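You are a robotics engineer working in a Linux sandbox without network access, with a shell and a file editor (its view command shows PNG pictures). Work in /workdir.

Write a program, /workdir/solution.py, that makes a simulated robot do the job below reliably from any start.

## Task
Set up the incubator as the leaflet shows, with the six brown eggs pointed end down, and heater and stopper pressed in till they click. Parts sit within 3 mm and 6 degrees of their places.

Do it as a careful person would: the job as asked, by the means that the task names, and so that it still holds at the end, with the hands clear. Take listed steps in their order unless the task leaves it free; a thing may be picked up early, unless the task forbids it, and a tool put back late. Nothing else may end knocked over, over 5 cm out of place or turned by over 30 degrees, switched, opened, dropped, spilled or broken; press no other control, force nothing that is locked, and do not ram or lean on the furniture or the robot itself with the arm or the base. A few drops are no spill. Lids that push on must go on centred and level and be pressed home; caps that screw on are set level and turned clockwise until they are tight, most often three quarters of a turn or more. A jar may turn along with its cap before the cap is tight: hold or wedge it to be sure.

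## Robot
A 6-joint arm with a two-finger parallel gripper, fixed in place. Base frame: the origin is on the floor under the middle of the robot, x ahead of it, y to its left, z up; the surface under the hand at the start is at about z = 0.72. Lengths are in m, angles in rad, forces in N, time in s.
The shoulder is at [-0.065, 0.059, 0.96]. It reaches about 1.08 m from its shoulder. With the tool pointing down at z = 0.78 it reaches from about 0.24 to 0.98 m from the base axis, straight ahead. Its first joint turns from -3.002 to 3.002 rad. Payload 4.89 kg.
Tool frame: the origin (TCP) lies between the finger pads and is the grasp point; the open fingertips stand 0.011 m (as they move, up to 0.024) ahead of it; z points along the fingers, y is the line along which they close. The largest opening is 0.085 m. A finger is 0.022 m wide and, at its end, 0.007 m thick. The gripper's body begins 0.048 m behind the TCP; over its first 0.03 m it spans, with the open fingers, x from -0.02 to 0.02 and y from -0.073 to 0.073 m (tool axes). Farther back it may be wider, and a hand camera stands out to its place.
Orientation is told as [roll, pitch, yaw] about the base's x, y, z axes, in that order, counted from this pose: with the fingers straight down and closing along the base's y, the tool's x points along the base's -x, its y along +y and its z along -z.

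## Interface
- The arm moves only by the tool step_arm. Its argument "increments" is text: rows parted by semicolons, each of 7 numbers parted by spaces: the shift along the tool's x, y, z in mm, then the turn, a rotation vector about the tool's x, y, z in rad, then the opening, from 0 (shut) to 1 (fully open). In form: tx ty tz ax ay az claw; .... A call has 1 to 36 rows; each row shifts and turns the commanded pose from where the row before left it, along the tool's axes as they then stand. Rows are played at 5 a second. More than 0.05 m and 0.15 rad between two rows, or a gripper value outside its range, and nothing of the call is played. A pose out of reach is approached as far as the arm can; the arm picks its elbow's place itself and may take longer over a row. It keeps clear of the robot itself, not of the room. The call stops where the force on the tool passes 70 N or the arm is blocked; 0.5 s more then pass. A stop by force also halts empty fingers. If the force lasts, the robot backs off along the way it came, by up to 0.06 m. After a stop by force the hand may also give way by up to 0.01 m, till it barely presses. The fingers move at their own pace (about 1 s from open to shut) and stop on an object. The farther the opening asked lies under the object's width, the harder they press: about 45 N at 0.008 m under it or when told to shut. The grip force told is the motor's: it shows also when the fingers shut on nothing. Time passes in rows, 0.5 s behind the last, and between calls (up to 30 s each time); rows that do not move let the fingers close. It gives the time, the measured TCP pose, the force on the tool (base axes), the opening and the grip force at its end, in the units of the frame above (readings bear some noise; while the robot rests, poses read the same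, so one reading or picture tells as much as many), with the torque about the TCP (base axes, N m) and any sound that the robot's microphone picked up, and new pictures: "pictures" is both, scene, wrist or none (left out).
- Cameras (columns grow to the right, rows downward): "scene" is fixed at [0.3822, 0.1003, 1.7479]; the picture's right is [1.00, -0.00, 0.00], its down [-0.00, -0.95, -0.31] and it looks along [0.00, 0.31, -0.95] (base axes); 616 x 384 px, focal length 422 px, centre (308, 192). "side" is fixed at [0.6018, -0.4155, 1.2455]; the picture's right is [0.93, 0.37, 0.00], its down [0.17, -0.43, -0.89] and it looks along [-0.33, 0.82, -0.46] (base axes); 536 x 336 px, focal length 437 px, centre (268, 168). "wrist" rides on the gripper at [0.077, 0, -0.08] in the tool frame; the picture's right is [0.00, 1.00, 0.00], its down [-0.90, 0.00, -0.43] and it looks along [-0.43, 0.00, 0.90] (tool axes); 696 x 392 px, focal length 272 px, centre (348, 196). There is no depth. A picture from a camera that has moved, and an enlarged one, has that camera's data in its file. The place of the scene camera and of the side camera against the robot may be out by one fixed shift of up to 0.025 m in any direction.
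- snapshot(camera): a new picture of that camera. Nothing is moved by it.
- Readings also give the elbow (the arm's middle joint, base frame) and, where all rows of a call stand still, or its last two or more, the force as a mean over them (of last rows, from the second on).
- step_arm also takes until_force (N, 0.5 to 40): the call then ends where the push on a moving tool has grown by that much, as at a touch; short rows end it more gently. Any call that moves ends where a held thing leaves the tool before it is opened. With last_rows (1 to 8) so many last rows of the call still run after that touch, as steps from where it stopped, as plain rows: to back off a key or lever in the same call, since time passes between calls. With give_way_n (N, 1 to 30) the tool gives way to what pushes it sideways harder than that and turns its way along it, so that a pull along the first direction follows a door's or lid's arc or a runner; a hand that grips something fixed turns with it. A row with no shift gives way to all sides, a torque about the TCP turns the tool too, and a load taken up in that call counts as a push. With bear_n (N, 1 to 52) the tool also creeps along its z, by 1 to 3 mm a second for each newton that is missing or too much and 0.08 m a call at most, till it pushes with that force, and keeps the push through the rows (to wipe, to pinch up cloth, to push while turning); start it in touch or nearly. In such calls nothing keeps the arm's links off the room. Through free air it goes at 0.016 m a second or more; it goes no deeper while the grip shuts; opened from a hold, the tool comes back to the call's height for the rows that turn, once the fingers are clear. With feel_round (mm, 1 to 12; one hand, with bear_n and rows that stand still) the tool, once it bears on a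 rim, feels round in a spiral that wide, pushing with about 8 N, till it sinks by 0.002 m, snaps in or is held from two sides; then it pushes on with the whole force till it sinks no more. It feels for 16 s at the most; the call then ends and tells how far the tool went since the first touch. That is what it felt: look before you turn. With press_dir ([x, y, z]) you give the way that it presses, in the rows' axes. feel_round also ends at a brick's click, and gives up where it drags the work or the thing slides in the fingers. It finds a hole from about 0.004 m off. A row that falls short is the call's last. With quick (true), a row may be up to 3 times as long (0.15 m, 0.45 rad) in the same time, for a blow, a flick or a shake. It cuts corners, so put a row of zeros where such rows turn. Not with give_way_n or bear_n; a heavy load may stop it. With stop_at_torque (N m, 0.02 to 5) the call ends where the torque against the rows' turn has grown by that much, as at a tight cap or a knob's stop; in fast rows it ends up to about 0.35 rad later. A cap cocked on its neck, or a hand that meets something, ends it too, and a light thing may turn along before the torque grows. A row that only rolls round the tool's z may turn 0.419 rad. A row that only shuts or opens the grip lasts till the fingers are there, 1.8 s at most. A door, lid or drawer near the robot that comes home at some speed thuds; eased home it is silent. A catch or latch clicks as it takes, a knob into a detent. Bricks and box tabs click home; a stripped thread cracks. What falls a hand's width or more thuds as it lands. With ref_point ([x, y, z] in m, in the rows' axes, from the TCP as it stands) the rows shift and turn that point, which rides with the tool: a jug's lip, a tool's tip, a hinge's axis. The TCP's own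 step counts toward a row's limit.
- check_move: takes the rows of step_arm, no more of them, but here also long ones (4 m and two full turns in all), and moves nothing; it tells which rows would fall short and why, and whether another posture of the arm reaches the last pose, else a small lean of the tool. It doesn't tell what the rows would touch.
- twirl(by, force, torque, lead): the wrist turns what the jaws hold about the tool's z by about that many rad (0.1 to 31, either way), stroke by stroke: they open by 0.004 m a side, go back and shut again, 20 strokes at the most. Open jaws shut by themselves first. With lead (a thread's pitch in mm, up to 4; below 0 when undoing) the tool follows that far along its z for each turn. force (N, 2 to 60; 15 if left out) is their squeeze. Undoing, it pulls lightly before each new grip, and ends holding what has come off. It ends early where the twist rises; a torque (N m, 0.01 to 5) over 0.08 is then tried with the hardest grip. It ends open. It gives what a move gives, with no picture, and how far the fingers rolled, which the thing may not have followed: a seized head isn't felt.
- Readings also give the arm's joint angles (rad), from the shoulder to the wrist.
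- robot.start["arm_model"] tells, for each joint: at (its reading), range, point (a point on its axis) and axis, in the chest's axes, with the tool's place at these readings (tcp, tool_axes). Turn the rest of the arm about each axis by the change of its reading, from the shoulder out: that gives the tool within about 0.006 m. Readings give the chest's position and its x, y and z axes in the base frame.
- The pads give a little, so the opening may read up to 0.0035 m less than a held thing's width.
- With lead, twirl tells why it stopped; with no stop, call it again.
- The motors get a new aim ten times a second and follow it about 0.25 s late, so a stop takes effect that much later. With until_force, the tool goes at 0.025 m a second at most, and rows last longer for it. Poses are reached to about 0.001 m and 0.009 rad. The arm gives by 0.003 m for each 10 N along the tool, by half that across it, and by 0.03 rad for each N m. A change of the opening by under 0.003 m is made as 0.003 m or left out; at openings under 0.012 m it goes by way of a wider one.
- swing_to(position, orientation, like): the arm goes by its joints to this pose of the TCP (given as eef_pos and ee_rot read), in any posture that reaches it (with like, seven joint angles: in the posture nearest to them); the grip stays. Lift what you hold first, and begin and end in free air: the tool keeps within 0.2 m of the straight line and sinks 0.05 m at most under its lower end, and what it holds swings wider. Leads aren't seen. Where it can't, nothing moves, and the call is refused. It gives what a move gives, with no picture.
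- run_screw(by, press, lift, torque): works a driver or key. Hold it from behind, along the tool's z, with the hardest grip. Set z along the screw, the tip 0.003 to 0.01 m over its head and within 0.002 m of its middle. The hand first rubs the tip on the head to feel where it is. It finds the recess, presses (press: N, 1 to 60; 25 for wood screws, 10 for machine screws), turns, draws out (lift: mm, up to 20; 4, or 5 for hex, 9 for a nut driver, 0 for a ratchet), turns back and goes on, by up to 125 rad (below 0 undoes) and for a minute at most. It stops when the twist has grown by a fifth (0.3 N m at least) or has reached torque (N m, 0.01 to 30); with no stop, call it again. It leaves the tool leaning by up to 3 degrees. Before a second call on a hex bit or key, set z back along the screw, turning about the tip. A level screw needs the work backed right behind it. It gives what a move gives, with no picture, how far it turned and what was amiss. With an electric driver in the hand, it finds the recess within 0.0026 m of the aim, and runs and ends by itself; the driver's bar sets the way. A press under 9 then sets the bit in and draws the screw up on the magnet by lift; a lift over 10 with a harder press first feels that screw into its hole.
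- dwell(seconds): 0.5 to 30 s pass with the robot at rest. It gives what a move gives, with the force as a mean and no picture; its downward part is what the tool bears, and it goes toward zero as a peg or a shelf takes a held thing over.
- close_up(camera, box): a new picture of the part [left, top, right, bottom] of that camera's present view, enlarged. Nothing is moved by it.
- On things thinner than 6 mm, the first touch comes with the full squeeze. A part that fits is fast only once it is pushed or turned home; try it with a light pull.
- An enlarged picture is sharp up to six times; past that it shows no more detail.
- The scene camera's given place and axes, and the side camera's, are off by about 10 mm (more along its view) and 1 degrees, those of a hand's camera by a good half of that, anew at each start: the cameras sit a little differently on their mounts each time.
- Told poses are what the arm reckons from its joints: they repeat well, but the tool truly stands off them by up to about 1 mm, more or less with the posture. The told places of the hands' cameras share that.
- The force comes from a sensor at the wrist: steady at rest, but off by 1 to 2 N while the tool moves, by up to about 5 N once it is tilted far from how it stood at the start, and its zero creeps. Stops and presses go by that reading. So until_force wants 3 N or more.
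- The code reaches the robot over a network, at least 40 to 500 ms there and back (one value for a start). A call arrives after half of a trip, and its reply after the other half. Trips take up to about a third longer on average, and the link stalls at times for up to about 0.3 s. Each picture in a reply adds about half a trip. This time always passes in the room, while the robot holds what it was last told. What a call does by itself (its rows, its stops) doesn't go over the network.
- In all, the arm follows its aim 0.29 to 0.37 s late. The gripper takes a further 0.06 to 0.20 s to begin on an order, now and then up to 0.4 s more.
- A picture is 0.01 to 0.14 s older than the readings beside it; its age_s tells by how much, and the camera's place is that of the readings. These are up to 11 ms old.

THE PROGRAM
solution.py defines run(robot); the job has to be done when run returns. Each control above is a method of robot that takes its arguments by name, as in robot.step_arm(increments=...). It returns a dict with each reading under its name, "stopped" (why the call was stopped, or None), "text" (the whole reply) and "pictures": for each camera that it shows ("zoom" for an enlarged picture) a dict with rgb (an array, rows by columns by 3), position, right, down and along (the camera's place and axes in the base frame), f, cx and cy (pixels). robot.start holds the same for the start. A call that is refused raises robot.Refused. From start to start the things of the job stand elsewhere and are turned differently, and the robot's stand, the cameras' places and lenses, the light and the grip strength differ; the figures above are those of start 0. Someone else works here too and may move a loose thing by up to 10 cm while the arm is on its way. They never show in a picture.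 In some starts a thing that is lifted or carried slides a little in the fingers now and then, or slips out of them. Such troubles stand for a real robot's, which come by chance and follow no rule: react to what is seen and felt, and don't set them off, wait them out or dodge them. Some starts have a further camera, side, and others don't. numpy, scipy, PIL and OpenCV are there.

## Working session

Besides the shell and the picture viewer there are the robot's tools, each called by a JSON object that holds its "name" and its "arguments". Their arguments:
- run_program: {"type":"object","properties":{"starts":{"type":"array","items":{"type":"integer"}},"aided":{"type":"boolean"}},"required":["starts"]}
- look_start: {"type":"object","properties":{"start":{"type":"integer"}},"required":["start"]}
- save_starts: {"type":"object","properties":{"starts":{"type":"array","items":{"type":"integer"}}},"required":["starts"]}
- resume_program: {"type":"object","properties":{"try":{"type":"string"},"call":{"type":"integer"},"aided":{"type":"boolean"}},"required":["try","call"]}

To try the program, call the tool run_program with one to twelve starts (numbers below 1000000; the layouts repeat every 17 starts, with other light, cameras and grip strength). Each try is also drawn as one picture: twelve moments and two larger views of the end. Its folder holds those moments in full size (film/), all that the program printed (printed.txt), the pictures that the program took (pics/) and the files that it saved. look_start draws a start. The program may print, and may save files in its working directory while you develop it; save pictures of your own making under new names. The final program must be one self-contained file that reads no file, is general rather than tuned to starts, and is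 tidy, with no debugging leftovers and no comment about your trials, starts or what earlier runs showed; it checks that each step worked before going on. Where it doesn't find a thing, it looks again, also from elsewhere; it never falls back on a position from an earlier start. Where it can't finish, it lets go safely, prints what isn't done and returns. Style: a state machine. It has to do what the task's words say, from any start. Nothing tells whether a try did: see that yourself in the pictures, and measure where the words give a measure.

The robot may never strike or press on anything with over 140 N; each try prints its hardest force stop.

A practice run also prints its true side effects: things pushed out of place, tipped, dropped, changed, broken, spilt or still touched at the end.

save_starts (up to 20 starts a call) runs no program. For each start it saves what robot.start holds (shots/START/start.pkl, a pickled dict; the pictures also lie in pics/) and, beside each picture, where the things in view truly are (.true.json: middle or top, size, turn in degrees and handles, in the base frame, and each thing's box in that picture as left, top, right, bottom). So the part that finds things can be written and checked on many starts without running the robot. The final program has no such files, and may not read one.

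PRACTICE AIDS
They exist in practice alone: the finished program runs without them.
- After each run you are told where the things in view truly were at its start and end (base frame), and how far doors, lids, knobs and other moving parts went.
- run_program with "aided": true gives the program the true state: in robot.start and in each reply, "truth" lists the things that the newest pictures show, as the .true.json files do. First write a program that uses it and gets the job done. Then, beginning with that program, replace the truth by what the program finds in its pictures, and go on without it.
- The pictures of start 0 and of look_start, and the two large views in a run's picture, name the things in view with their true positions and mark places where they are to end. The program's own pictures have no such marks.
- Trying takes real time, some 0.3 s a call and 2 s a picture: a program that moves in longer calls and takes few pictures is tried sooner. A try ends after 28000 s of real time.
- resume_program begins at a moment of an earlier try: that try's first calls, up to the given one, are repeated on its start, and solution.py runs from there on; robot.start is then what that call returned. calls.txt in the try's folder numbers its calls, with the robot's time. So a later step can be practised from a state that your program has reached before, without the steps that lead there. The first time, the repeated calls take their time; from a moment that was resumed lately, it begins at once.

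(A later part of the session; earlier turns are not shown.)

```bash
cd /workdir && cat src/5_search.py src/6_bench.py
```

```text
# -------------------------------------------------------------- finding parts by colour

def ramp(value, zero, one):
    return np.clip((value - zero) / (one - zero), 0, 1)


def shades(view):
    """Redness, blueness and brightness of each pixel, on a log scale."""
    red, green, blue = np.moveaxis(np.log(view.smooth + 4), 2, 0)
    return np.dstack([red - green, blue - green, green])


def tint(view, colour, wood):
    """How much each pixel is of a colour, from 0 to 1, judged against the bench's wood."""
    red, blue, light = np.moveaxis(shades(view) - np.float32(wood), 2, 0)
    yellow = ramp(-blue - 1.5 * red, 0.14, 0.24)
    bluish = ramp(blue - red, 0.7, 0.95)
    grey = ramp(blue - red, 0.1, 0.28) * (1 - bluish)
    wooden = np.float32(np.hypot(red, blue / 1.5) < 0.09)
    if colour == "pale":
        usual = cv2.GaussianBlur(light * wooden, (0, 0), 25) / (cv2.GaussianBlur(wooden, (0, 0), 25) + 1e-6)
        return NEUTRAL + wooden * np.clip(2.5 * (light - usual), -0.6, 0.6)
    return {"wood": wooden, "yellow": yellow, "blue": bluish, "grey": grey,
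            "brown": ramp(red, 0.06, 0.11) * ramp(-blue, 0.05, 0.11) * ramp(red, 0.38, 0.3) * (1 - yellow),
            "white": grey * ramp(light, -0.55, -0.25),
            "black": ramp(light, -0.45, -0.75) * (1 - bluish) * (1 - yellow)}[colour]


def silhouette(size, outlines):
    """The union of the convex hulls of some sets of pixels."""
    mask = np.zeros(size[::-1], np.uint8)
    for pixels in outlines:
        cv2.fillConvexPoly(mask, cv2.convexHull(np.rint(8 * np.clip(pixels, -3000, 3000)).astype(np.int32)), 1, shift=3)
    return mask


def grown(mask, pixels):
    size = 2 * int(round(pixels)) + 1
    return cv2.dilate(mask, cv2.getStructuringElement(cv2.MORPH_ELLIPSE, (size, size)))


def cover(view, bodies):
    """Which pixels of a view these bodies take up."""
    hulls = [apply(at, hull) for solid, at in bodies for hull in solid.hulls]
    ahead = [hull[(hull - view.eye) @ view.camera[:3, 2] > 5] for hull in hulls]
    return silhouette(view.size, [view.project(hull) for hull in ahead if len(hull)])


NEUTRAL = 0.25
FAINTEST_MATCH = 0.2


class Chart:
    """Views laid onto level planes over a patch of the bench, to find parts by their footprints."""
    PITCH = 1.5

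    def __init__(self, views, frame, xs, ys, wood):
        self.views, self.frame, self.wood = views, frame, wood
        self.grid = np.stack(np.meshgrid(np.arange(*xs, self.PITCH), np.arange(*ys, self.PITCH), [0]), -1)[:, :, 0]
        self.free = [1 - grown(cover(view, view.hand), 4) for view in views]
        self.tints = {}

    def claim(self, thing, margin=2.5):
        """Leave out of further searches what this thing covers."""
        for view, free in zip(self.views, self.free):
            free &= 1 - grown(cover(view, [thing.body]), margin * min(4, view.scale(thing.middle)))

    def layer(self, colour, level):
        if colour not in self.tints:
            self.tints[colour] = [tint(view, colour, self.wood) for view in self.views]
        points = apply(self.frame @ shift(z=level), self.grid)
        total, weights = 1e-3 * NEUTRAL, 1e-3
        for view, free, image in zip(self.views, self.free, self.tints[colour]):
            pixels = view.project(points)
            weight = view.shows(pixels) * view.sample(free, pixels) * unit(view.eye - points)[..., 2] ** 12
            total, weights = total + weight * view.sample(image, pixels), weights + weight
        return np.float32(total / weights)

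    def stencil(self, part, rest):
        """Weights that add up a footprint's inner border and take off its surroundings."""
        hulls = [apply(rest, hull)[:, :2] / self.PITCH for hull in part.solid.hulls]
        border = np.clip(part.solid.radius / 5, 5, 14) / self.PITCH
        half = int(np.abs(np.vstack(hulls)).max() + border + 2)
        mask = silhouette((2 * half + 1,) * 2, [hull + half for hull in hulls])
        inside, around = mask & grown(1 - mask, part.border / self.PITCH), grown(mask, border) - mask
        return np.float32(inside / inside.sum() - around / around.sum())

    def scores(self, part, rest):
        """For each cell, how well the resting part fits there, and its pose about that cell."""
        middle = apply(rest, part.solid.middle)
        layer = self.layer(part.colour, part.level if part.level and tilt(rest) < 45 else middle[2]) - NEUTRAL
        span = (-30, 30) if part is LEAFLET else (0, 360 if tilt(rest) > 20 else 180 if part.period == 180 else 1)
        headings = np.arange(*span, np.clip(350 / part.solid.radius, 3, 15))
        poses = np.array([turn(z=heading) @ shift(-middle[0], -middle[1]) @ rest for heading in headings])
        best, which = np.full(layer.shape, -1, np.float32), np.zeros(layer.shape, int)
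        for index, at in enumerate(poses):
            score = cv2.filter2D(layer, -1, self.stencil(part, at), borderType=cv2.BORDER_CONSTANT)
            which[score > best] = index
            best = np.maximum(best, score)
        return best, lambda cell: self.frame @ pose(self.grid[cell]) @ poses[which[cell]]

    def candidates(self, part, rests=(UPRIGHT,), allowed=True):
        """Likely spots, the best first: a score, and a guess for each way that the part may rest."""
        maps = [self.scores(part, rest) for rest in rests]
        top = np.max([scores for scores, _ in maps], axis=0) * allowed
        while top.max() > FAINTEST_MATCH:
            distance = norm(self.grid - self.grid.reshape(-1, 3)[top.argmax()], axis=2)
            cells = [np.unravel_index((scores - (distance > 6)).argmax(), top.shape) for scores, _ in maps]
            yield top.max(), [guess(cell) for cell, (_, guess) in zip(cells, maps)]
            top[distance < part.solid.radius] = 0


def dial_heading(view, at):
    """The heading of an upright thermometer, from its dial's ticks and needle; None if they do not show."""
    def darkness(radii):
        spots = np.stack([circle(radius, 0, count=720) for radius in radii]) + apply(at, 72 * UP)
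        green = np.log(view.sample(view.smooth, view.project(spots))[..., 1].mean(0) + 4)
        return np.median(green) - green

    def along(profile, angles):
        return np.mean([np.roll(profile, -round(2 * angle)) for angle in angles], axis=0)

    scale = darkness((12.2, 12.8, 13.4))
    ticks = along(scale, np.add.outer(DIAL_TICKS, np.arange(-2, 2.1, 0.5)).ravel())
    needle = along(darkness((5, 6, 7, 8)), DIAL_NEEDLE + np.arange(-8, 8.1, 0.5))
    best = np.argmax(ticks - along(scale, DIAL_GAP).clip(0) / 2 + needle)
    return best / 2 if ticks[best] > 0.05 else None


# ----------------------------------------------------------------- what stands where

TABLE_HEIGHT = 720.0
USUAL_WOOD = (0.16, -0.39, 5.0)
WORK_AREA = ((-560, 430), (-300, 370))      # round the incubator base, in its own axes
SEARCH_ORDER = (LEAFLET, CARRIER, DOME, HOOP, HEATER, POT, STOPPER, EGG, THERMOMETER, BOARD, STAND, SHAFT)
MOST_OFFSET, MOST_TILT, MOST_TWIST = 2.7, 4.0, 5.0      # of a part that counts as seated


class Bench:
    """The table and the things on it."""

    def __init__(self, base):
        self.base = Thing(BASE, base, seated=True)
        self.things = [self.base]
        self.frame = levelled(base)
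        self.wood = USUAL_WOOD
        self.outline = None
        self.upset = set()          # the parts of which one has fallen or gone missing

    # the state of the job

    def of_kind(self, part, seated):
        return [thing for thing in self.things if thing.part is part and thing.seated == seated]

    def steps_left(self):
        return [step for step in STEPS if len(self.of_kind(step.part, seated=True)) < step.part.count]

    def host(self, step):
        return self.of_kind(step.host, seated=True)[0]

    def seat_pose(self, step, seat):
        return levelled(self.host(step).at) @ seat

    def free_seats(self, step, but=None):
        """The seats, in the host's frame, that no thing takes up and that keep the host best in balance."""
        host = levelled(self.host(step).at)
        others = [apply(inv(host), thing.middle)[:2] for thing in self.things if thing.part is step.part and thing is not but]
        taken = [any(norm(place(seat)[:2] - spot) < 1.8 * step.part.solid.corners[:, 0].max() for spot in others)
                 for seat in step.seats] if step.part.count > 1 else [False]
        weight = sum((place(seat) for seat, full in zip(step.seats, taken) if full), np.zeros(3))
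        free = [(norm((weight + place(seat))[:2]), seat) for seat, full in zip(step.seats, taken) if not full]
        return [seat for imbalance, seat in free if imbalance < min(each for each, _ in free) + 20]

    def misfit(self, thing, step):
        """A thing's offset, tilt and twist against its nearest seat."""
        middle, period = thing.part.solid.middle, thing.part.period
        error = min((inv(self.seat_pose(step, seat)) @ thing.at for seat in step.seats), key=lambda each: norm(place(each)))
        return apply(error, middle) - middle, tilt(error), wrap(yaw(error), period) if period else 0.0

    def sits(self, thing, step):
        """Whether a thing is in its seat, or only wants a press to be."""
        if not self.of_kind(step.host, seated=True):
            return False
        offset, leaning, twist = self.misfit(thing, step)
        if step.clicks and not thing.clicked:
            return norm(offset[:2]) < MOST_OFFSET and offset[2] < step.depth - 2 and leaning < 2 * MOST_TILT
        slack = 3 if step.host is CARRIER and self.free_seats(step) else 1      # a carrier tips until it is full
        return norm(offset) < slack * MOST_OFFSET and leaning < slack * MOST_TILT and abs(twist) < MOST_TWIST

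    # room

    def bodies(self, *but):
        return [thing.body for thing in self.things if thing not in but]

    def gaps(self, points, *but):
        """How far the points stay from the table and from each thing near them."""
        gaps = [points[:, 2].min() - self.frame[2, 3]]
        for solid, at in self.bodies(*but):
            local = (points - place(at)) @ at[:3, :3]
            near = local[((local - solid.middle) ** 2).sum(1) < (solid.radius + 40) ** 2]
            if len(near):
                gaps.append(solid.distance(near).min())
        return np.array(gaps)

    def room(self, points, *but):
        """How far each point lies from the nearest thing."""
        return np.min([solid.distance(apply(inv(at), points)) for solid, at in self.bodies(*but)], axis=0)

    def inset(self, point):
        """How far a point lies inside the table's edge."""
        return cv2.pointPolygonTest(self.outline, tuple(map(float, apply(inv(self.frame), point)[:2])), True)

    def over_base(self, point):
        return BASE.solid.distance(apply(inv(self.base.at), [point]) * (1, 1, 0) + 5 * UP)[0] < 0

    # keeping track

    def carry_along(self, host, at):
        """Give a thing a new pose, along with all that sits in it."""
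        change, host.at = at @ inv(host.at), at
        for thing in self.things:
            if thing.host is host:
                self.carry_along(thing, change @ thing.at)

    def track(self, thing, views, *but):
        """Bring a seated thing's pose up to date; tell whether the views show that it has gone."""
        others = self.bodies(thing, *but)
        if thing.part is CARRIER:
            fit, least = refit(CARRIER, [thing.at, levelled(thing.at)], views, ROCKING, 6, others), 0.35
        else:
            fit, least = refit(thing.part, [thing.at], views, STANDING_STILL, 4, others), GOOD_SUPPORT
        if fit.seen > 0.2 and fit.support > least:
            self.carry_along(thing, fit.at)
        return fit.seen > 0.25 and fit.support < 0.35

    def learn_table(self, views):
        """Take the wood's colour and the table's outline from views all over it."""
        chart = Chart(views, self.frame, *WORK_AREA, self.wood)
        points = apply(self.frame, chart.grid[::4, ::4].reshape(-1, 3))
        seen = np.vstack([view.sample(shades(view), view.project(points)[None])[0][view.shows(view.project(points))]
                          for view in views])
        for tolerance in (0.2, 0.08):
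            self.wood = np.median(seen[norm((seen - self.wood)[:, :2], axis=1) < tolerance], axis=0)
        wooden = Chart(views, self.frame, *WORK_AREA, self.wood).layer("wood", 0) > 0.6
        _, labels, stats, _ = cv2.connectedComponentsWithStats(
            cv2.morphologyEx(np.uint8(wooden), cv2.MORPH_OPEN, np.ones((3, 3), np.uint8)))
        top = labels == 1 + stats[1:, cv2.CC_STAT_AREA].argmax()
        self.outline = cv2.convexHull(np.float32(chart.grid[top][:, :2]))

    def find_base_again(self, views):
        """Follow the base, with all that is in it, to where somebody has moved it."""
        chart = Chart(views, self.frame, (-260, 260), (-260, 260), self.wood)
        for _, (guess,) in islice(chart.candidates(BASE), 1):
            fit = refit(BASE, variants(BASE, guess), views, leeway((15, 15, 0.2), (0.02, 0.02, 5)), 12)
            if fit.support > fit_edges(BASE, self.base.at, views, STANDING_STILL, 2).support + 0.1:
                self.carry_along(self.base, fit.at)

    def rests(self, part):
        return part.rests + part.upsets * (part in self.upset)

    def take_stock(self, views, held=None):
        """Find afresh all that stands on the table, and in the base what has gone missing."""
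        self.things = [thing for thing in self.things if thing.seated or thing is held or self.over_base(thing.middle)]
        chart = Chart(views, self.frame, *WORK_AREA, self.wood)
        corners = (self.outline[:, 0] - chart.grid[0, 0, :2]) / Chart.PITCH
        on_table = grown(silhouette(chart.grid.shape[1::-1], [corners]), 25 / Chart.PITCH)
        for thing in self.things:
            if thing is not held:
                chart.claim(thing)
        for part in SEARCH_ORDER:
            wanted = part.count - sum(thing.part is part for thing in self.things)
            if not wanted:
                continue
            finds = self._finds(chart, part, wanted + 3, on_table, held)
            if part in self.upset:
                finds += self._finds_in_base(views, part, held)
            for _, thing in sorted(finds, key=lambda find: -find[0]):
                others = [other for other in self.things if other.part is part and other is not held]
                if wanted and all(norm(thing.middle - other.middle) > 0.9 * part.solid.radius for other in others):
                    self.things.append(thing)
                    wanted -= 1
                    if part.colour != "pale":
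                        chart.claim(thing)

    def _finds(self, chart, part, count, allowed, held):
        finds = []
        for score, guesses in islice(chart.candidates(part, self.rests(part), allowed), count):
            starts = [start for guess in guesses for start in variants(part, guess)]
            fit = settle(part, starts, chart.views, 8, self.bodies(held), guesses[:part is HEATER])
            support = fit.support * min(1.0, fit.seen / 0.3)
            if support > FAIR_SUPPORT or score > 0.6:
                finds.append((score + support, Thing(part, fit.at if support > FAIR_SUPPORT else guesses[0])))
        return finds

    def _finds_in_base(self, views, part, held):
        """Search the base level by level, from its floor to the top of what it holds."""
        finds = []
        top = max(thing.part.solid.top(thing.at) for thing in self.things if thing.seated) - self.frame[2, 3]
        for floor in np.arange(12, top, 14):
            chart = Chart(views, raised(self.base.at, floor), (-160, 160), (-200, 160), self.wood)
            for thing in self.things:
                if thing.part.colour == part.colour and thing is not held:
                    chart.claim(thing, margin=1)
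            inside = BASE.solid.distance(chart.grid.reshape(-1, 3) + 5 * UP).reshape(chart.grid.shape[:2]) < 15
            finds += self._finds(chart, part, 1, inside, held)
        return finds

    def chart_round(self, view, point, half, floor=0.0):
        return Chart([view], self.frame @ pose(apply(inv(self.frame), point) * (1, 1, 0) + floor * UP),
                     (-half, half), (-half, half), self.wood)

    def shows_stranger(self, view, point):
        """Whether something that is not accounted for stands near this point."""
        chart = self.chart_round(view, point, 75)
        for thing in self.things:
            if thing.part.colour != "pale":
                chart.claim(thing, margin=6)
        strange = np.max([chart.layer(colour, 15) for colour in ("yellow", "blue", "brown", "white")], axis=0) > 0.7
        strange = cv2.morphologyEx(np.uint8(strange), cv2.MORPH_OPEN, np.ones((7, 7), np.uint8))
        return sum(self.inset(spot) > 10 for spot in apply(chart.frame, chart.grid[strange > 0])) > 60

    def guesses(self, thing, view):
        """The ways in which a loose thing may rest, going by a view of it from above."""
        part, rests = thing.part, self.rests(thing.part)
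        guesses = [rested(part, thing.at, rests)]
        if len(rests) > 1:
            floor = max(0.0, part.solid.bottom(thing.at) - self.frame[2, 3])
            chart = self.chart_round(view, thing.middle, part.solid.radius + 30, floor)
            near = norm(chart.grid, axis=2) < 15
            guesses += [guess for _, found in islice(chart.candidates(part, rests, near), 1) for guess in found]
        return [start for guess in guesses for start in variants(part, guess)]

    def identify(self, thing, guesses, views):
        """Fit a thing to close-ups; it counts as upside down or sunk into the table only on good grounds."""
        part, others = thing.part, self.bodies(thing)
        groups = [[guess for guess in guesses if low <= tilt(guess) < high] for low, high in ((0, 45), (45, 135), (135, 181))]
        return max((settle(part, group, views, 9, others, group if part in self.upset else [thing.at])
                    for group in groups if group),
                   key=lambda fit: fit.support - 0.08 * (tilt(fit.at) > 135)
                   - 0.03 * max(0.0, self.frame[2, 3] - 3 - part.solid.bottom(fit.at)))

    def measure(self, thing, views):
        """Refine the pose of a thing that is known well."""
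        guess = rested(thing.part, thing.at, self.rests(thing.part))
        return settle(thing.part, [guess], views, 5, self.bodies(thing), [thing.at])
```

```bash
cd /workdir && cat src/7_planner.py
```

```text
# ---------------------------------------------------------------------------- planning

STAND_OFF = 45.0            # from where the fingers go in to a part, and how far they draw back
HOVER = 35.0                # how far above its entry a part is looked at in the fingers
STEEPEST_TOOL = 62.0
LEAST_GAP = 0.7
TRAVEL_GAP = 24.0


@dataclass(frozen=True, eq=False)
class Hold:
    """A grip on a part, with the tool's pose in the part's frame and the opening before and after."""
    grip: Grip
    side: float
    lean: float
    opening: int

    @property
    def tool(self):
        return self.grip.tool(self.side, self.lean)


class Load:
    """A part in the fingers, with its pose in the tool's frame."""

    def __init__(self, part, hold, held):
        self.part, self.insertions = part, 0
        pivot = pose(apply(held, (0, 0, hold.grip.height)))
        self.held = pivot @ swing((held @ hold.tool)[:3, 1], np.eye(3)[1]) @ inv(pivot) @ held

    def follow(self, view, tool):
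        """Follow the part in a view of it; tell how far it has slid.

        One view tells little of depth, so the part is taken to have sunk straight down
        between the pads unless it has clearly done more than that.
        """
        at, corners = tool @ self.held, self.part.solid.corners
        across = unit(np.cross(tool[:3, 1], UP))
        axes = np.c_[across, tool[:3, 1], np.cross(across, tool[:3, 1])]
        sunk, free = (best_of(fit_edges(self.part, at, [view], leeway(*spreads, axes), reach) for reach in (2, 5, 10))
                      for spreads in (((0.01, 1, 5), (0.02, 0.02, 0.02)), ((3, 1, 5), (0.02, 6, 0.02))))
        apart = np.abs((apply(free.at, corners) - apply(sunk.at, corners)) @ across).max()
        fit = free if apart > 2 and free.support > sunk.support + 0.08 else sunk
        if fit.support < FAIR_SUPPORT:
            return 0.0
        self.held = inv(tool) @ fit.at
        return norm(apply(fit.at, corners) - apply(at, corners), axis=1).max()


def backed(tool, distance=STAND_OFF):
    return tool @ shift(z=-distance)


def descent(depth, end):
    """Heights to lower a part through: in small steps at its seat's rim and at the end."""
    coarse = np.arange(depth - 4, end + 3, -3.0)
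    heights = [*np.arange(depth + 3, max(end, depth - 4), -1.0), *coarse]
    return [*heights, *np.arange(heights[-1] - 1, end - 0.1, -1.0)]


class Planner:
    """Chooses holds, turns in the seat and routes that the arm can take and that keep clear of things."""
    BALL = unit(np.array(list(product((-1, 0, 1), repeat=3)), float)) * 62

    def __init__(self, arm, bench):
        self.arm, self.bench = arm, bench
        self.barred = []            # tool poses that have failed for the part in work

    def is_barred(self, tool):
        return any(norm(place(tool) - place(other)) < 8 and norm(turn_vector(inv(tool) @ other)) < 12
                   for other in self.barred)

    def hand_points(self, tool, opening):
        joints, _ = self.arm.posture(tool)
        return np.vstack([apply(tool, gripper_skin(round(opening))), (joints[:, None] + self.BALL).reshape(-1, 3)])

    def effort(self, tool, *nearby):
        """What it costs the arm to take this pose; it has to reach the nearby ones as well."""
        lean, twist = self.arm.lean_and_twist(tool)
        strain = max(self.arm.posture(each)[1] for each in (tool, *nearby))
        if strain > 1 or norm(lean) > STEEPEST_TOOL:
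            return np.inf
        return (norm(lean) / 25) ** 2 + 8 * strain ** 2 + ((twist - self.arm.heading(place(tool))) / 90) ** 2

    def crowding(self, tools, opening, *but):
        """What it costs to have the hand near things at these poses."""
        gaps = self.bench.gaps(np.vstack([self.hand_points(tool, opening) for tool in tools]), *but)
        return np.inf if gaps.min() < LEAST_GAP else (np.maximum(12 / (gaps + 1) - 0.9, 0) ** 2).sum()

    def holds(self, thing):
        """All holds on a thing that the arm can take, each with its effort."""
        up = thing.at[2, :3]
        level_side = bearing(up) if tilt(thing.at) > 3 else 0.0
        for rank, grip in enumerate(thing.part.grips):
            for side, lean in product(grip.sides or level_side + np.arange(0, 360, 15), grip.leans):
                tool = thing.at @ grip.tool(side, lean)
                if abs(tool[2, 1]) < sin(20) and tool[2, 2] < -cos(STEEPEST_TOOL):
                    effort = self.effort(tool, backed(tool), raised(tool, 60)) + 0.7 * rank + (lean < -15) * 3
                    for margin, cost in ((7, 0), (4, 1.5)):
                        yield effort + cost, Hold(grip, side, lean, round(grip.width + 2 * margin))

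    def best_hold(self, thing, onward):
        """The best hold on a thing; onward tells what it costs to put the thing down from a hold."""
        best, lowest, costs = None, np.inf, {}
        for effort, hold in sorted(self.holds(thing), key=lambda option: option[0]):
            if effort >= lowest:
                break
            tool, kind = thing.at @ hold.tool, (hold.grip, hold.lean)
            if self.is_barred(tool):
                continue
            if kind not in costs:
                costs[kind] = onward(hold)
            cost = effort + costs[kind]
            if cost < lowest:
                cost += self.crowding([tool, backed(tool, 15), backed(tool, 30)], hold.opening, thing)
            if cost < lowest and thing.part.solid.distance(apply(hold.tool, gripper_skin(hold.opening))).min() > 1:
                best, lowest = hold, cost
        return best

    def hold_for_seat(self, thing, step):
        return self.best_hold(thing, lambda hold: self.best_seat(thing, inv(hold.tool), hold.grip, step)[0])

    def hold_for_turning(self, thing, step):
        """A hold in which a thing can be laid down: with a step, so that a hold for its seat is to be had then."""
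        return self.best_hold(thing, lambda hold: self.spare_place(thing, inv(hold.tool), hold.grip, step)[0])

    def spare_spots(self, thing):
        """Free spots on the table, the handiest first."""
        spots = apply(self.bench.frame, [(x, y, 0) for x, y in product(range(-340, 341, 20), repeat=2)])
        room = np.minimum(self.bench.room(spots + 15 * UP, thing), [self.bench.inset(spot) for spot in spots])
        room = room - thing.part.solid.radius
        merit = np.minimum(room, 35) - 0.01 * norm(spots - thing.middle, axis=1) - ((norm(spots[:, :2], axis=1) - 620) / 55) ** 2
        merit[room < 3] = -np.inf
        while merit.max() > -np.inf:
            yield spots[merit.argmax()]
            merit[norm(spots - spots[merit.argmax()], axis=1) < 80] = -np.inf

    def spare_place(self, thing, held, grip, step=None):
        """The cost of the best place to lay a held thing down, the more upright the better, and that place.

        With a step, only places count from which the thing can be taken to its seat.
        """
        solid, options = thing.part.solid, []
        level = bearing(held[1, :3])
        for (rank, spot), rest, heading, twist in product(
                enumerate(islice(self.spare_spots(thing), 3)), self.bench.rests(thing.part), range(0, 360, 30), (90, 270)):
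            at = turn(z=heading) @ rest @ turn(z=twist - level)
            at = pose(spot - (*apply(at, solid.middle)[:2], solid.bottom(at))) @ at
            tool = at @ inv(held)
            if tilt(at) < 135 and not self.is_barred(tool):
                options.append((self.effort(tool, backed(tool), raised(tool, 60)) + 2 * rank + tilt(at) / 30, at))
        was = thing.at
        try:
            for effort, thing.at in sorted(options, key=lambda option: option[0])[:24]:
                tool = thing.at @ inv(held)
                if (effort + self.crowding([tool, backed(tool, 20)], grip.width + 8, thing) < np.inf
                        and (step is None or self.hold_for_seat(thing, step))):
                    return effort, thing.at
            return np.inf, None
        finally:
            thing.at = was

    def best_seat(self, thing, held, grip, step):
        """The cost of the best seat for a thing that lies so in the tool's frame, and that seat in its host."""
        options = []
        for seat, twist in product(self.bench.free_seats(step, thing), range(0, 360, int(thing.part.period) or 15)):
            tool = self.bench.seat_pose(step, seat) @ turn(z=twist) @ inv(held)
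            if not self.is_barred(tool):
                effort = self.effort(tool, backed(tool), raised(tool, step.depth + HOVER))
                options.append((effort, seat @ turn(z=twist), raised(tool, step.short)))
        best, lowest = None, np.inf
        for effort, seat, tool in sorted(options, key=lambda option: option[0]):
            if effort >= lowest:
                break
            cost = effort + self.crowding([tool, backed(tool, 20), raised(tool, 20)], grip.width + 8, thing)
            if cost < lowest:
                best, lowest = seat, cost
        return lowest, best

    def lowest_release(self, thing, goal, held, opening):
        """How far above its seat a thing has to stay for the hand to keep clear."""
        for height in np.arange(0, 30, 0.5):
            tool = raised(goal @ inv(held), height)
            if self.bench.gaps(self.hand_points(tool, opening), thing).min() > LEAST_GAP:
                return height
        return np.inf

    def from_above(self, point, opening, thing):
        """The best upright pose of the tool with its fingertips at a point on a thing."""
        tools = [pose(point + tip_length(opening) * UP) @ turn(z=heading) @ DOWN for heading in range(0, 360, 15)]
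        return min(tools, key=lambda tool: self.effort(tool) + self.crowding([tool], opening, thing))

    def gap(self, tool, opening, thing=None, held=None):
        points = self.hand_points(tool, opening)
        if thing is not None:
            points = np.vstack([points, apply(tool @ held, thing.part.solid.corners)])
        return self.bench.gaps(points, thing).min()

    def within_reach(self, tool, opening):
        """The nearest pose that is easy for the arm and well clear of things."""
        for _ in range(40):
            outward = unit((place(tool) - self.arm.shoulder) * (1, 1, 0))
            if self.arm.posture(tool)[1] > 0.8:
                tool = pose(outward * (-10 if norm(place(tool)[:2]) > 600 else 10)) @ tool
            elif self.gap(tool, opening) < TRAVEL_GAP:
                tool = raised(tool, 10)
            else:
                break
        return tool

    def route(self, start, goal, opening, thing=None, held=None):
        """Stops on the lowest way from start to goal that passes over all things."""
        def rise(tool):
            return next((height for height in range(0, 300, 10)
                         if self.gap(raised(tool, height), opening, thing, held) > TRAVEL_GAP), 0)

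        lift, drop = rise(start), rise(goal)
        lowest = max(min(start[2, 3] + lift, goal[2, 3] + drop), self.safe_level(start, goal, thing, held))
        for level in np.arange(lowest, lowest + 300, 15):
            first, last = raised(start, max(lift, level - start[2, 3])), raised(goal, max(drop, level - goal[2, 3]))
            if all(self.gap(tool, opening, thing, held) >= TRAVEL_GAP for tool in self.arm.line(first, last, 30, 20)):
                break
        return [first, last, goal]

    def safe_level(self, start, goal, thing, held):
        """The TCP's height over loose things near the way, which somebody may have pushed into it."""
        way = segment(place(start), place(goal), 12, 0)[:, :2]
        if norm(way[0] - way[-1]) < 60:
            return 0.0
        tops = [other.part.solid.top(other.at) for other in self.bench.things
                if other.part.grips and not other.seated and other is not thing
                and norm(way - other.middle[:2], axis=1).min() < other.part.solid.radius + 140]
        below = 25.0 if thing is None else start[2, 3] - thing.part.solid.bottom(start @ held)
        return max(tops, default=0.0) + below + 10
```

```bash
cd /workdir && cat src/8_job.py
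```

```text
# ------------------------------------------------------------------- the state machine

class State(Enum):
    FIND_BASE = auto()
    CALIBRATE = auto()
    SURVEY = auto()
    CHOOSE = auto()
    INSPECT = auto()
    GRASP = auto()
    SET_ASIDE = auto()
    CARRY = auto()
    INSERT = auto()
    VERIFY = auto()
    PRESS = auto()
    TURN_DIAL = auto()
    REVIEW = auto()
    RECOVER = auto()
    ABANDON = auto()
    FINISH = auto()
    DONE = auto()


class Trouble(Exception):
    """A move did not go as planned."""


class GiveUp(Exception):
    """The job cannot be finished."""


class Job:
    """One method for each state; each returns the state that follows."""

    def __init__(self, robot):
        self.robot = robot
        self.hand = Hand(robot)
        self.eye = Eye(robot, self.hand)
        self.bench = self.planner = None
        self.tries = Counter()
        self.step = self.thing = self.hold = self.load = self.seat = None
        self.views = []             # close-ups of the part in work, the first of them from above
        self.calibrated = self.stock_is_fresh = False

    def run(self):
        state = State.FIND_BASE
        while state is not State.DONE:
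            try:
                state = getattr(self, state.name.lower())()
            except (Trouble, self.robot.Refused) as trouble:
                print(f"{state.name.lower()}: {trouble}")
                self.tries["troubles"] += 1
                state = State.RECOVER if self.tries["troubles"] < 40 else State.ABANDON
            except GiveUp as reason:
                print(f"giving up: {reason}")
                state = State.ABANDON

    def count(self, what, most):
        """Count a try and return how many went before it."""
        self.tries[what] += 1
        if self.tries[what] > most:
            raise GiveUp(f"too many {what}")
        return self.tries[what] - 1

    # moving and looking

    def go(self, *stops, **options):
        motion = self.hand.move(*stops, **options)
        if motion is not Motion.ARRIVED:
            raise Trouble(motion.value)

    def travel(self, goal):
        """Go up, across and, feeling for anything in the way, down to a pose."""
        carried = (self.thing, self.load.held) if self.load else ()
        *way, _ = self.planner.route(self.hand.aim, goal, max(self.hand.asked, self.hand.opening), *carried)
        self.go(*way)
        if norm(place(goal) - place(way[-1])) > 1:
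            self.go(goal, step=10, until_force=10)

    def look_from(self, point, distance, heading=None, slant=0.0, lean=0.0):
        heading = self.hand.arm.heading(point) if heading is None else heading
        if not self.load:
            self.hand.asked = FULL_OPENING
        self.travel(self.planner.within_reach(self.eye.looking_at(point, distance, heading, slant, lean), FULL_OPENING))

    def look_down_on(self, thing):
        distance = 170 + thing.part.solid.radius
        self.look_from(thing.middle, distance, slant=np.degrees(thing.part.solid.radius / distance) - 7)

    def look_round(self, things, swivels):
        """For each of some things, close-ups from some sides."""
        middle = np.mean([thing.middle for thing in things], axis=0)
        distance = 190 + max(norm(thing.middle - middle) + thing.part.solid.radius for thing in things)
        views = []
        for swivel in swivels:
            self.look_from(middle, distance, self.hand.arm.heading(middle) + swivel, slant=45)
            views.append([self.close_up(thing.part, thing.at) for thing in things])
        return [list(each) for each in zip(*views)]

    def snapshot(self):
        view = self.eye.snapshot()
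        if self.load:
            view.hand.append((self.thing.part.solid, self.hand.pose @ self.load.held))
        return view

    def close_up(self, part, at, margin=10.0):
        corners = apply(at, part.solid.corners)
        return self.eye.close_up(np.vstack([corners + offset for offset in margin * np.vstack([np.eye(3), -np.eye(3)])]))

    def distance(self, point):
        return norm(point - place(self.hand.pose))

    def holding(self):
        return self.hand.squeeze > 2 and abs(self.hand.opening - self.hold.grip.width + 1) < 4

    # finding the way about

    def find_base(self):
        """Take the likeliest yellow ring in the cameras' views, go there and make sure of it."""
        attempt = self.count("searches for the base", 6)
        if attempt:
            heading = self.hand.arm.heading(place(self.hand.pose)) + (35 if attempt % 4 in (1, 0) else -35) * attempt
            self.go(self.eye.looking_at(np.array([550 * cos(heading), 550 * sin(heading), TABLE_HEIGHT]), 430, heading))
        scene = self.robot.snapshot(camera="scene")["pictures"]["scene"]
        table = shift(z=TABLE_HEIGHT)
        finds = [find for view in (View(scene, told_frame(scene)), self.eye.snapshot())
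                 for find in islice(Chart([view], table, (-300, 1050), (-800, 1000), USUAL_WOOD).candidates(BASE), 1)]
        if not finds:
            return State.FIND_BASE
        self.set_base(max(finds, key=lambda find: find[0])[1][0])
        self.look_from(self.bench.base.middle, 330)
        view = self.eye.snapshot()
        chart = Chart([view], self.bench.frame, (-250, 250), (-250, 250), USUAL_WOOD)
        for _, guesses in islice(chart.candidates(BASE), 2):
            fit = refit(BASE, variants(BASE, guesses[0]), [view], leeway((15, 15, 15), (0.5, 0.5, 5)), 12)
            if fit.support > FAIR_SUPPORT:
                self.set_base(pose((*place(fit.at)[:2], TABLE_HEIGHT)) @ turn(z=yaw(fit.at)))
                return State.CALIBRATE
        return State.FIND_BASE

    def set_base(self, at):
        self.bench = Bench(at)
        self.planner = Planner(self.hand.arm, self.bench)

    def calibrate(self):
        """Measure the base and the camera's true mount together, from four sides."""
        guess = self.bench.base.at
        middle, views = apply(guess, (0, -15, 30)), []
        for swivel, slant, lean in ((0, 12, 0), (0, 38, 22), (70, -8, -18), (-70, -8, -18)):
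            self.look_from(middle, 300, self.hand.arm.heading(middle) + swivel, slant, lean)
            views.append(self.close_up(BASE, guess))
        fits = []
        for along in (0, -7, 7, -14, 14):
            fit = Fit(guess, mount=self.eye.mount @ shift(z=along))
            for reach in (28, 3):
                fit = fit_edges(BASE, fit.at, views, leeway((20, 20, 8), (0.2, 0.2, 10)), reach, mount=fit.mount)
            fits.append(fit)
        fit = best_of(fits)
        if fit.support < 0.75:
            return State.FIND_BASE
        self.eye.mount = fit.mount
        self.set_base(fit.at)
        self.calibrated = True
        return State.SURVEY

    def survey(self):
        """Look over the whole table, each time from other places, and take stock."""
        bench, held = self.bench, self.thing if self.load else None
        across = (-50, 10, -100)[self.count("surveys", 40) % 3]
        spots = [apply(bench.frame, (along, across, 0)) for along in (170, -30, -230, -430)]
        views = []
        for spot in spots if self.distance(spots[0]) < self.distance(spots[-1]) else spots[::-1]:
            self.look_from(spot, 360, yaw(bench.frame))
            views.append(self.snapshot())
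        if bench.outline is None:
            bench.learn_table(views)
        else:
            bench.find_base_again(views)
        bench.take_stock(views, held)
        self.stock_is_fresh = True
        return State.CARRY if self.load else State.CHOOSE

    def choose(self):
        """The leaflet's first step that is not done, and a loose part for it."""
        bench = self.bench
        if not bench.steps_left():
            return State.FINISH
        self.step = bench.steps_left()[0]
        part = self.step.part
        self.count(f"tries at {part.name} {len(bench.of_kind(part, seated=True)) + 1}", 12)
        loose = bench.of_kind(part, seated=False)
        if not loose:
            print(f"no {part.name} is to be seen")
            bench.upset.add(part)
            return State.SURVEY
        self.thing = min(loose, key=lambda thing: (self.tries[thing] // 2, not bench.over_base(thing.middle),
                                                   tilt(thing.at) < 45, bench.inset(thing.middle)))
        self.tries[self.thing] += 1
        return State.INSPECT

    def lose_sight(self):
        """Forget the part in work, which is not where it should be, and search for it."""
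        print(f"the {self.thing.part.name} is not where it was")
        self.bench.things.remove(self.thing)
        if self.stock_is_fresh or self.bench.over_base(self.thing.middle):
            self.bench.upset.add(self.thing.part)
        return State.SURVEY

    # taking a part

    def inspect(self):
        """Measure the part, from the sides too unless it plainly stands upright, and choose how to take it."""
        bench, planner, thing, part = self.bench, self.planner, self.thing, self.thing.part
        self.look_down_on(thing)
        whole = self.snapshot()
        if not self.stock_is_fresh and bench.shows_stranger(whole, thing.middle):
            print(f"something has changed near the {part.name}")
            return State.SURVEY
        self.views = [self.close_up(part, thing.at, margin=14)]
        guesses = bench.guesses(thing, whole)
        fit = bench.identify(thing, guesses, self.views)
        if fit.support < FAIR_SUPPORT:
            return self.lose_sight()
        thing.at = fit.at
        if fit.support < 0.8 or tilt(thing.at) > 3 or part in bench.upset or bench.over_base(thing.middle):
            self.views += self.look_round([thing], (-50, 50))[0]
            fit = bench.identify(thing, [rested(part, thing.at, bench.rests(part)), *guesses], self.views)
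            if fit.support < FAIR_SUPPORT:
                return self.lose_sight()
            thing.at = fit.at
        if bench.sits(thing, self.step):
            return self.finish_seating()
        self.hold = (planner.hold_for_seat(thing, self.step) or planner.hold_for_turning(thing, self.step)
                     or planner.hold_for_turning(thing, None))
        if self.hold is None:
            print(f"found no way to take the {part.name}")
            planner.barred = []
            return State.SURVEY
        return State.GRASP

    def grasp(self):
        """Go near, look once more, go in, close the fingers and lift."""
        thing, hold, hand, part = self.thing, self.hold, self.hand, self.thing.part
        tool = thing.at @ hold.tool
        if not hand.can_reach(backed(tool), tool, raised(tool, 50)):
            self.count("poses out of reach", 60)
            self.planner.barred.append(tool)
            return State.INSPECT
        hand.asked = hold.opening
        self.travel(backed(tool))
        near_view = self.close_up(part, thing.at)
        fit = self.bench.measure(thing, [*self.views, near_view])
        check = fit_edges(part, fit.at, [near_view], RESTING, 2, self.bench.bodies(thing))
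        if check.seen > 0.2 and check.support < FAIR_SUPPORT:
            return self.lose_sight()
        thing.at = fit.at
        self.reach_for(thing.at @ hold.tool)
        hand.grip(hold.grip.width - hold.grip.squeeze)
        self.stock_is_fresh = thing.clicked = False
        if not self.holding():
            raise Trouble(f"the fingers did not close on the {part.name}")
        self.load, hand.sounds = Load(part, hold, inv(hand.pose) @ thing.at), []
        self.go(raised(hand.aim, 30), step=5)
        return State.CARRY

    def reach_for(self, tool):
        """Bring the open fingers round the part in work, by touch."""
        hand = self.hand
        if hand.move(tool, step=3.5, until_force=5) is not Motion.ARRIVED:
            if self.distance(place(tool)) > 3:
                self.planner.barred.append(tool)
                raise Trouble(f"the fingers met something at the {self.thing.part.name}")
            tool = raised(hand.pose, 1)
        hand.centre(tool)

    def check_load(self):
        """Make sure that the part is still in the fingers; tell whether it has slid in them."""
        if not self.holding():
            raise Trouble(Motion.LOST.value)
        view = self.close_up(self.thing.part, self.hand.pose @ self.load.held, margin=8)
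        slide = self.load.follow(view, self.hand.pose)
        if slide > 4:
            print(f"the {self.thing.part.name} has slid {slide:.0f} mm in the fingers")
        return slide > 4

    def lower(self, tool, heights, force):
        """Lower the tool through some heights above a pose, till it touches; tell the height reached."""
        lag = pose(place(self.hand.aim) - place(self.hand.pose))
        motion = self.hand.follow([raised(lag @ tool, height) for height in heights], until_force=force)
        if motion in (Motion.LOST, Motion.SHORT):
            raise Trouble(motion.value)
        return self.hand.pose[2, 3] - tool[2, 3]

    def let_go(self):
        hand = self.hand
        self.thing.at, self.load = hand.pose @ self.load.held, None
        hand.grip(self.hold.grip.width + 8)
        self.go(backed(hand.aim), step=8)

    def set_aside(self):
        """Lay the part down on the table, to take it up anew."""
        thing, grip = self.thing, self.hold.grip
        self.check_load()
        _, at = self.planner.spare_place(thing, self.load.held, grip, self.step)
        if at is None:
            _, at = self.planner.spare_place(thing, self.load.held, grip)
        if at is None:
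            raise GiveUp(f"no room to lay the {thing.part.name} down")
        tool = at @ inv(self.load.held)
        if not self.hand.can_reach(raised(tool, 50), tool):
            self.count("poses out of reach", 60)
            self.planner.barred.append(tool)
            return State.SET_ASIDE
        self.travel(raised(tool, 15))
        self.lower(tool, np.arange(13, -10, -1.0), 4)
        self.let_go()
        return State.CHOOSE

    # setting it in

    @property
    def goal(self):
        return self.bench.seat_pose(self.step, self.seat)

    def carry(self):
        """Choose a seat and take the part over it."""
        step, held = self.step, self.load.held
        _, self.seat = self.planner.best_seat(self.thing, held, self.hold.grip, step)
        if self.seat is None:
            return State.SET_ASIDE
        tool = self.goal @ inv(held)
        if not self.hand.can_reach(raised(tool, step.depth + HOVER), tool):
            self.count("poses out of reach", 60)
            self.planner.barred.append(tool)
            return State.CARRY
        self.travel(raised(tool, step.depth + HOVER))
        return State.INSERT

    def track_host(self):
        """Look where the base and the part's host stand as seen from here."""
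        views, held = [self.snapshot()], self.thing if self.load else None
        if self.bench.track(self.bench.base, views, held):
            raise Trouble("the base is not where it was")
        if self.step.host not in (BASE, SHAFT):
            self.bench.track(self.bench.host(self.step), views, held)

    def insert(self):
        """Line the part up with its seat by sight, lower it in by touch and let go."""
        step, hand, load = self.step, self.hand, self.load
        if self.check_load():
            self.count("slides", 60)
            return State.CARRY
        if load.insertions == 3:
            print(f"the {step.part.name} does not go in")
            return State.SET_ASIDE
        load.insertions += 1
        self.track_host()
        tool = self.goal @ inv(load.held)
        stop = min(self.planner.lowest_release(self.thing, self.goal, load.held, self.hold.grip.width + 8), step.depth - 3)
        if hand.move(raised(tool, step.depth + 4), step=5, until_force=6) is Motion.ARRIVED:
            hand.centre(raised(tool, step.depth + 4), place(load.held))
            height = self.lower(tool, descent(step.depth, stop or -1.0), 6)
            entered = height < stop + 2.5
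            if not entered and step.part is not EGG:
                hand.feel_round(3, 5)
                entered = hand.pose[2, 3] - tool[2, 3] < max(stop + 2.5, min(step.depth - 2.5, 8))
            if entered and self.holding():
                self.let_go()
                return State.VERIFY
        elif self.holding() and hand.pose[2, 3] - tool[2, 3] > step.depth + 10:
            self.bench.upset.add(step.part)
            raise Trouble(f"something is in the way of the {step.part.name}")
        if not self.holding():
            raise Trouble(Motion.LOST.value)
        self.go(raised(hand.aim, tool[2, 3] + step.depth + 8 - hand.aim[2, 3]), raised(tool, step.depth + HOVER), step=6)
        return State.INSERT

    def verify(self):
        """See from two places that the part sits in its seat."""
        thing, part = self.thing, self.thing.part
        near_view = self.close_up(part, thing.at)
        self.look_down_on(thing)
        self.track_host()
        self.views = [self.close_up(part, thing.at), near_view]
        nominal = min((self.bench.seat_pose(self.step, seat) for seat in self.step.seats),
                      key=lambda seat: norm(place(seat) - place(thing.at)))
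        fit = settle(part, [pose(place(nominal)) @ turn(z=yaw(thing.at))], self.views, 5, self.bench.bodies(thing), [thing.at])
        if fit.support > GOOD_SUPPORT:
            thing.at = fit.at
            if self.bench.sits(thing, self.step):
                return self.finish_seating()
        print(f"the {part.name} does not seem to sit well")
        return State.CHOOSE

    def finish_seating(self):
        """What is left to do for a part that is seen in its seat."""
        bench, thing, step = self.bench, self.thing, self.step
        thing.clicked = thing.clicked or self.hand.heard_click()
        if step.clicks and not thing.clicked:
            return State.PRESS
        if thing.part is THERMOMETER and abs(self.dial_error()) > 2.5:
            return State.TURN_DIAL
        thing.seated, thing.host, self.planner.barred, self.hand.sounds = True, bench.host(step), [], []
        return State.REVIEW if step.reviews and step not in bench.steps_left() else State.CHOOSE

    def press(self):
        """Press the part down with the shut fingertips, harder and harder, till it clicks."""
        hand, thing = self.hand, self.thing
        earlier = self.count(f"presses on the {thing.part.name}", 6)
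        tool = self.planner.from_above(apply(thing.at, thing.part.solid.top(UPRIGHT) * UP), 0, thing)
        hand.grip(0)
        self.travel(raised(tool, 10))
        hand.centre(raised(tool, 5))
        self.lower(tool, np.arange(4, -5, -1.0), 4)
        for force in (12, 20, 28, 36, 44, 52):
            hand.bear(force)
            if hand.heard_click():
                break
        else:
            # It takes the hardest press and sits flush: its click has gone unheard.
            thing.clicked = earlier > 0 and self.bench.misfit(thing, self.step)[0][2] < 0.7
        self.go(raised(tool, 5), step=3)
        self.go(backed(tool))
        return State.VERIFY

    def dial_error(self):
        """The turn that brings the thermometer's dial to stand as in the leaflet."""
        heading = dial_heading(self.views[0], self.thing.at)
        if heading is None:
            raise Trouble("the dial cannot be read")
        return wrap(yaw(self.bench.base.at) - heading)

    def turn_dial(self):
        """Turn the thermometer in its hole."""
        hand, thing, angle = self.hand, self.thing, self.dial_error()
        self.count("turns of the dial", 10)
        width, point = thing.part.grips[0].width, apply(thing.at, 61 * UP)
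        first = pose(point + tip_length(width) * UP) @ turn(z=hand.arm.heading(point) - angle / 2) @ DOWN
        hand.asked = width + 12
        self.travel(backed(first, 25))
        self.reach_for(first)
        hand.grip(width - 3)
        self.go(hand.aim @ turn(z=-angle))
        hand.grip(width + 12)
        self.go(backed(hand.aim), step=8)
        return State.VERIFY

    def review(self):
        """Look from three sides at the work of the last steps; what sits badly is to be done again."""
        bench = self.bench
        self.count("reviews", 10)
        things = [thing for part in self.step.reviews for thing in bench.of_kind(part, seated=True)]
        host_views, *views = self.look_round([bench.host(self.step), *things], (-60, 0, 60))
        bench.track(bench.host(self.step), host_views)
        faulty = []
        for thing, each in zip(things, views):
            middle = pose(thing.middle)
            flipped = [middle @ turn(y=180) @ inv(middle) @ thing.at] * (thing.part is EGG)
            fit = bench.identify(thing, [rested(thing.part, thing.at, (UPRIGHT,)), *flipped], each)
            if fit.support > FAIR_SUPPORT:
                thing.at = fit.at
            if fit.support < FAIR_SUPPORT or not bench.sits(thing, STEP_OF[thing.part]):
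                faulty.append(thing)
        for thing in faulty:
            print(f"the {thing.part.name} does not seem to sit well")
            thing.seated = False
        return State.CHOOSE

    # getting clear

    def recover(self):
        """Get clear, with the part if it is still held, and look round."""
        hand = self.hand
        if self.load and self.holding():
            hand.move(raised(hand.aim, 60), step=8)
        else:
            if self.load:
                self.bench.things.remove(self.thing)
                self.bench.upset.add(self.thing.part)
            self.load = None
            hand.grip(max(hand.opening + 8, self.hold.opening if self.hold else 0))
            hand.move(backed(hand.aim), step=8)
        return State.SURVEY if self.calibrated else State.FIND_BASE

    def abandon(self):
        """Put down what is held, raise the hand and say what is not done."""
        hand = self.hand
        with suppress(Trouble, GiveUp, self.robot.Refused):
            if self.load:
                self.set_aside()
        with suppress(Trouble, self.robot.Refused):
            if self.load:
                hand.move(raised(hand.aim, -300), step=10, until_force=4)
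                self.let_go()
            hand.move(raised(hand.aim, 100), step=15)
        print("not done:", ", ".join(step.part.name for step in (self.bench.steps_left() if self.bench else STEPS)))
        return State.DONE

    def finish(self):
        self.look_from(self.bench.base.middle, 380, slant=20)
        print("the incubator is set up")
        return State.DONE


def run(robot):
    Job(robot).run()
```

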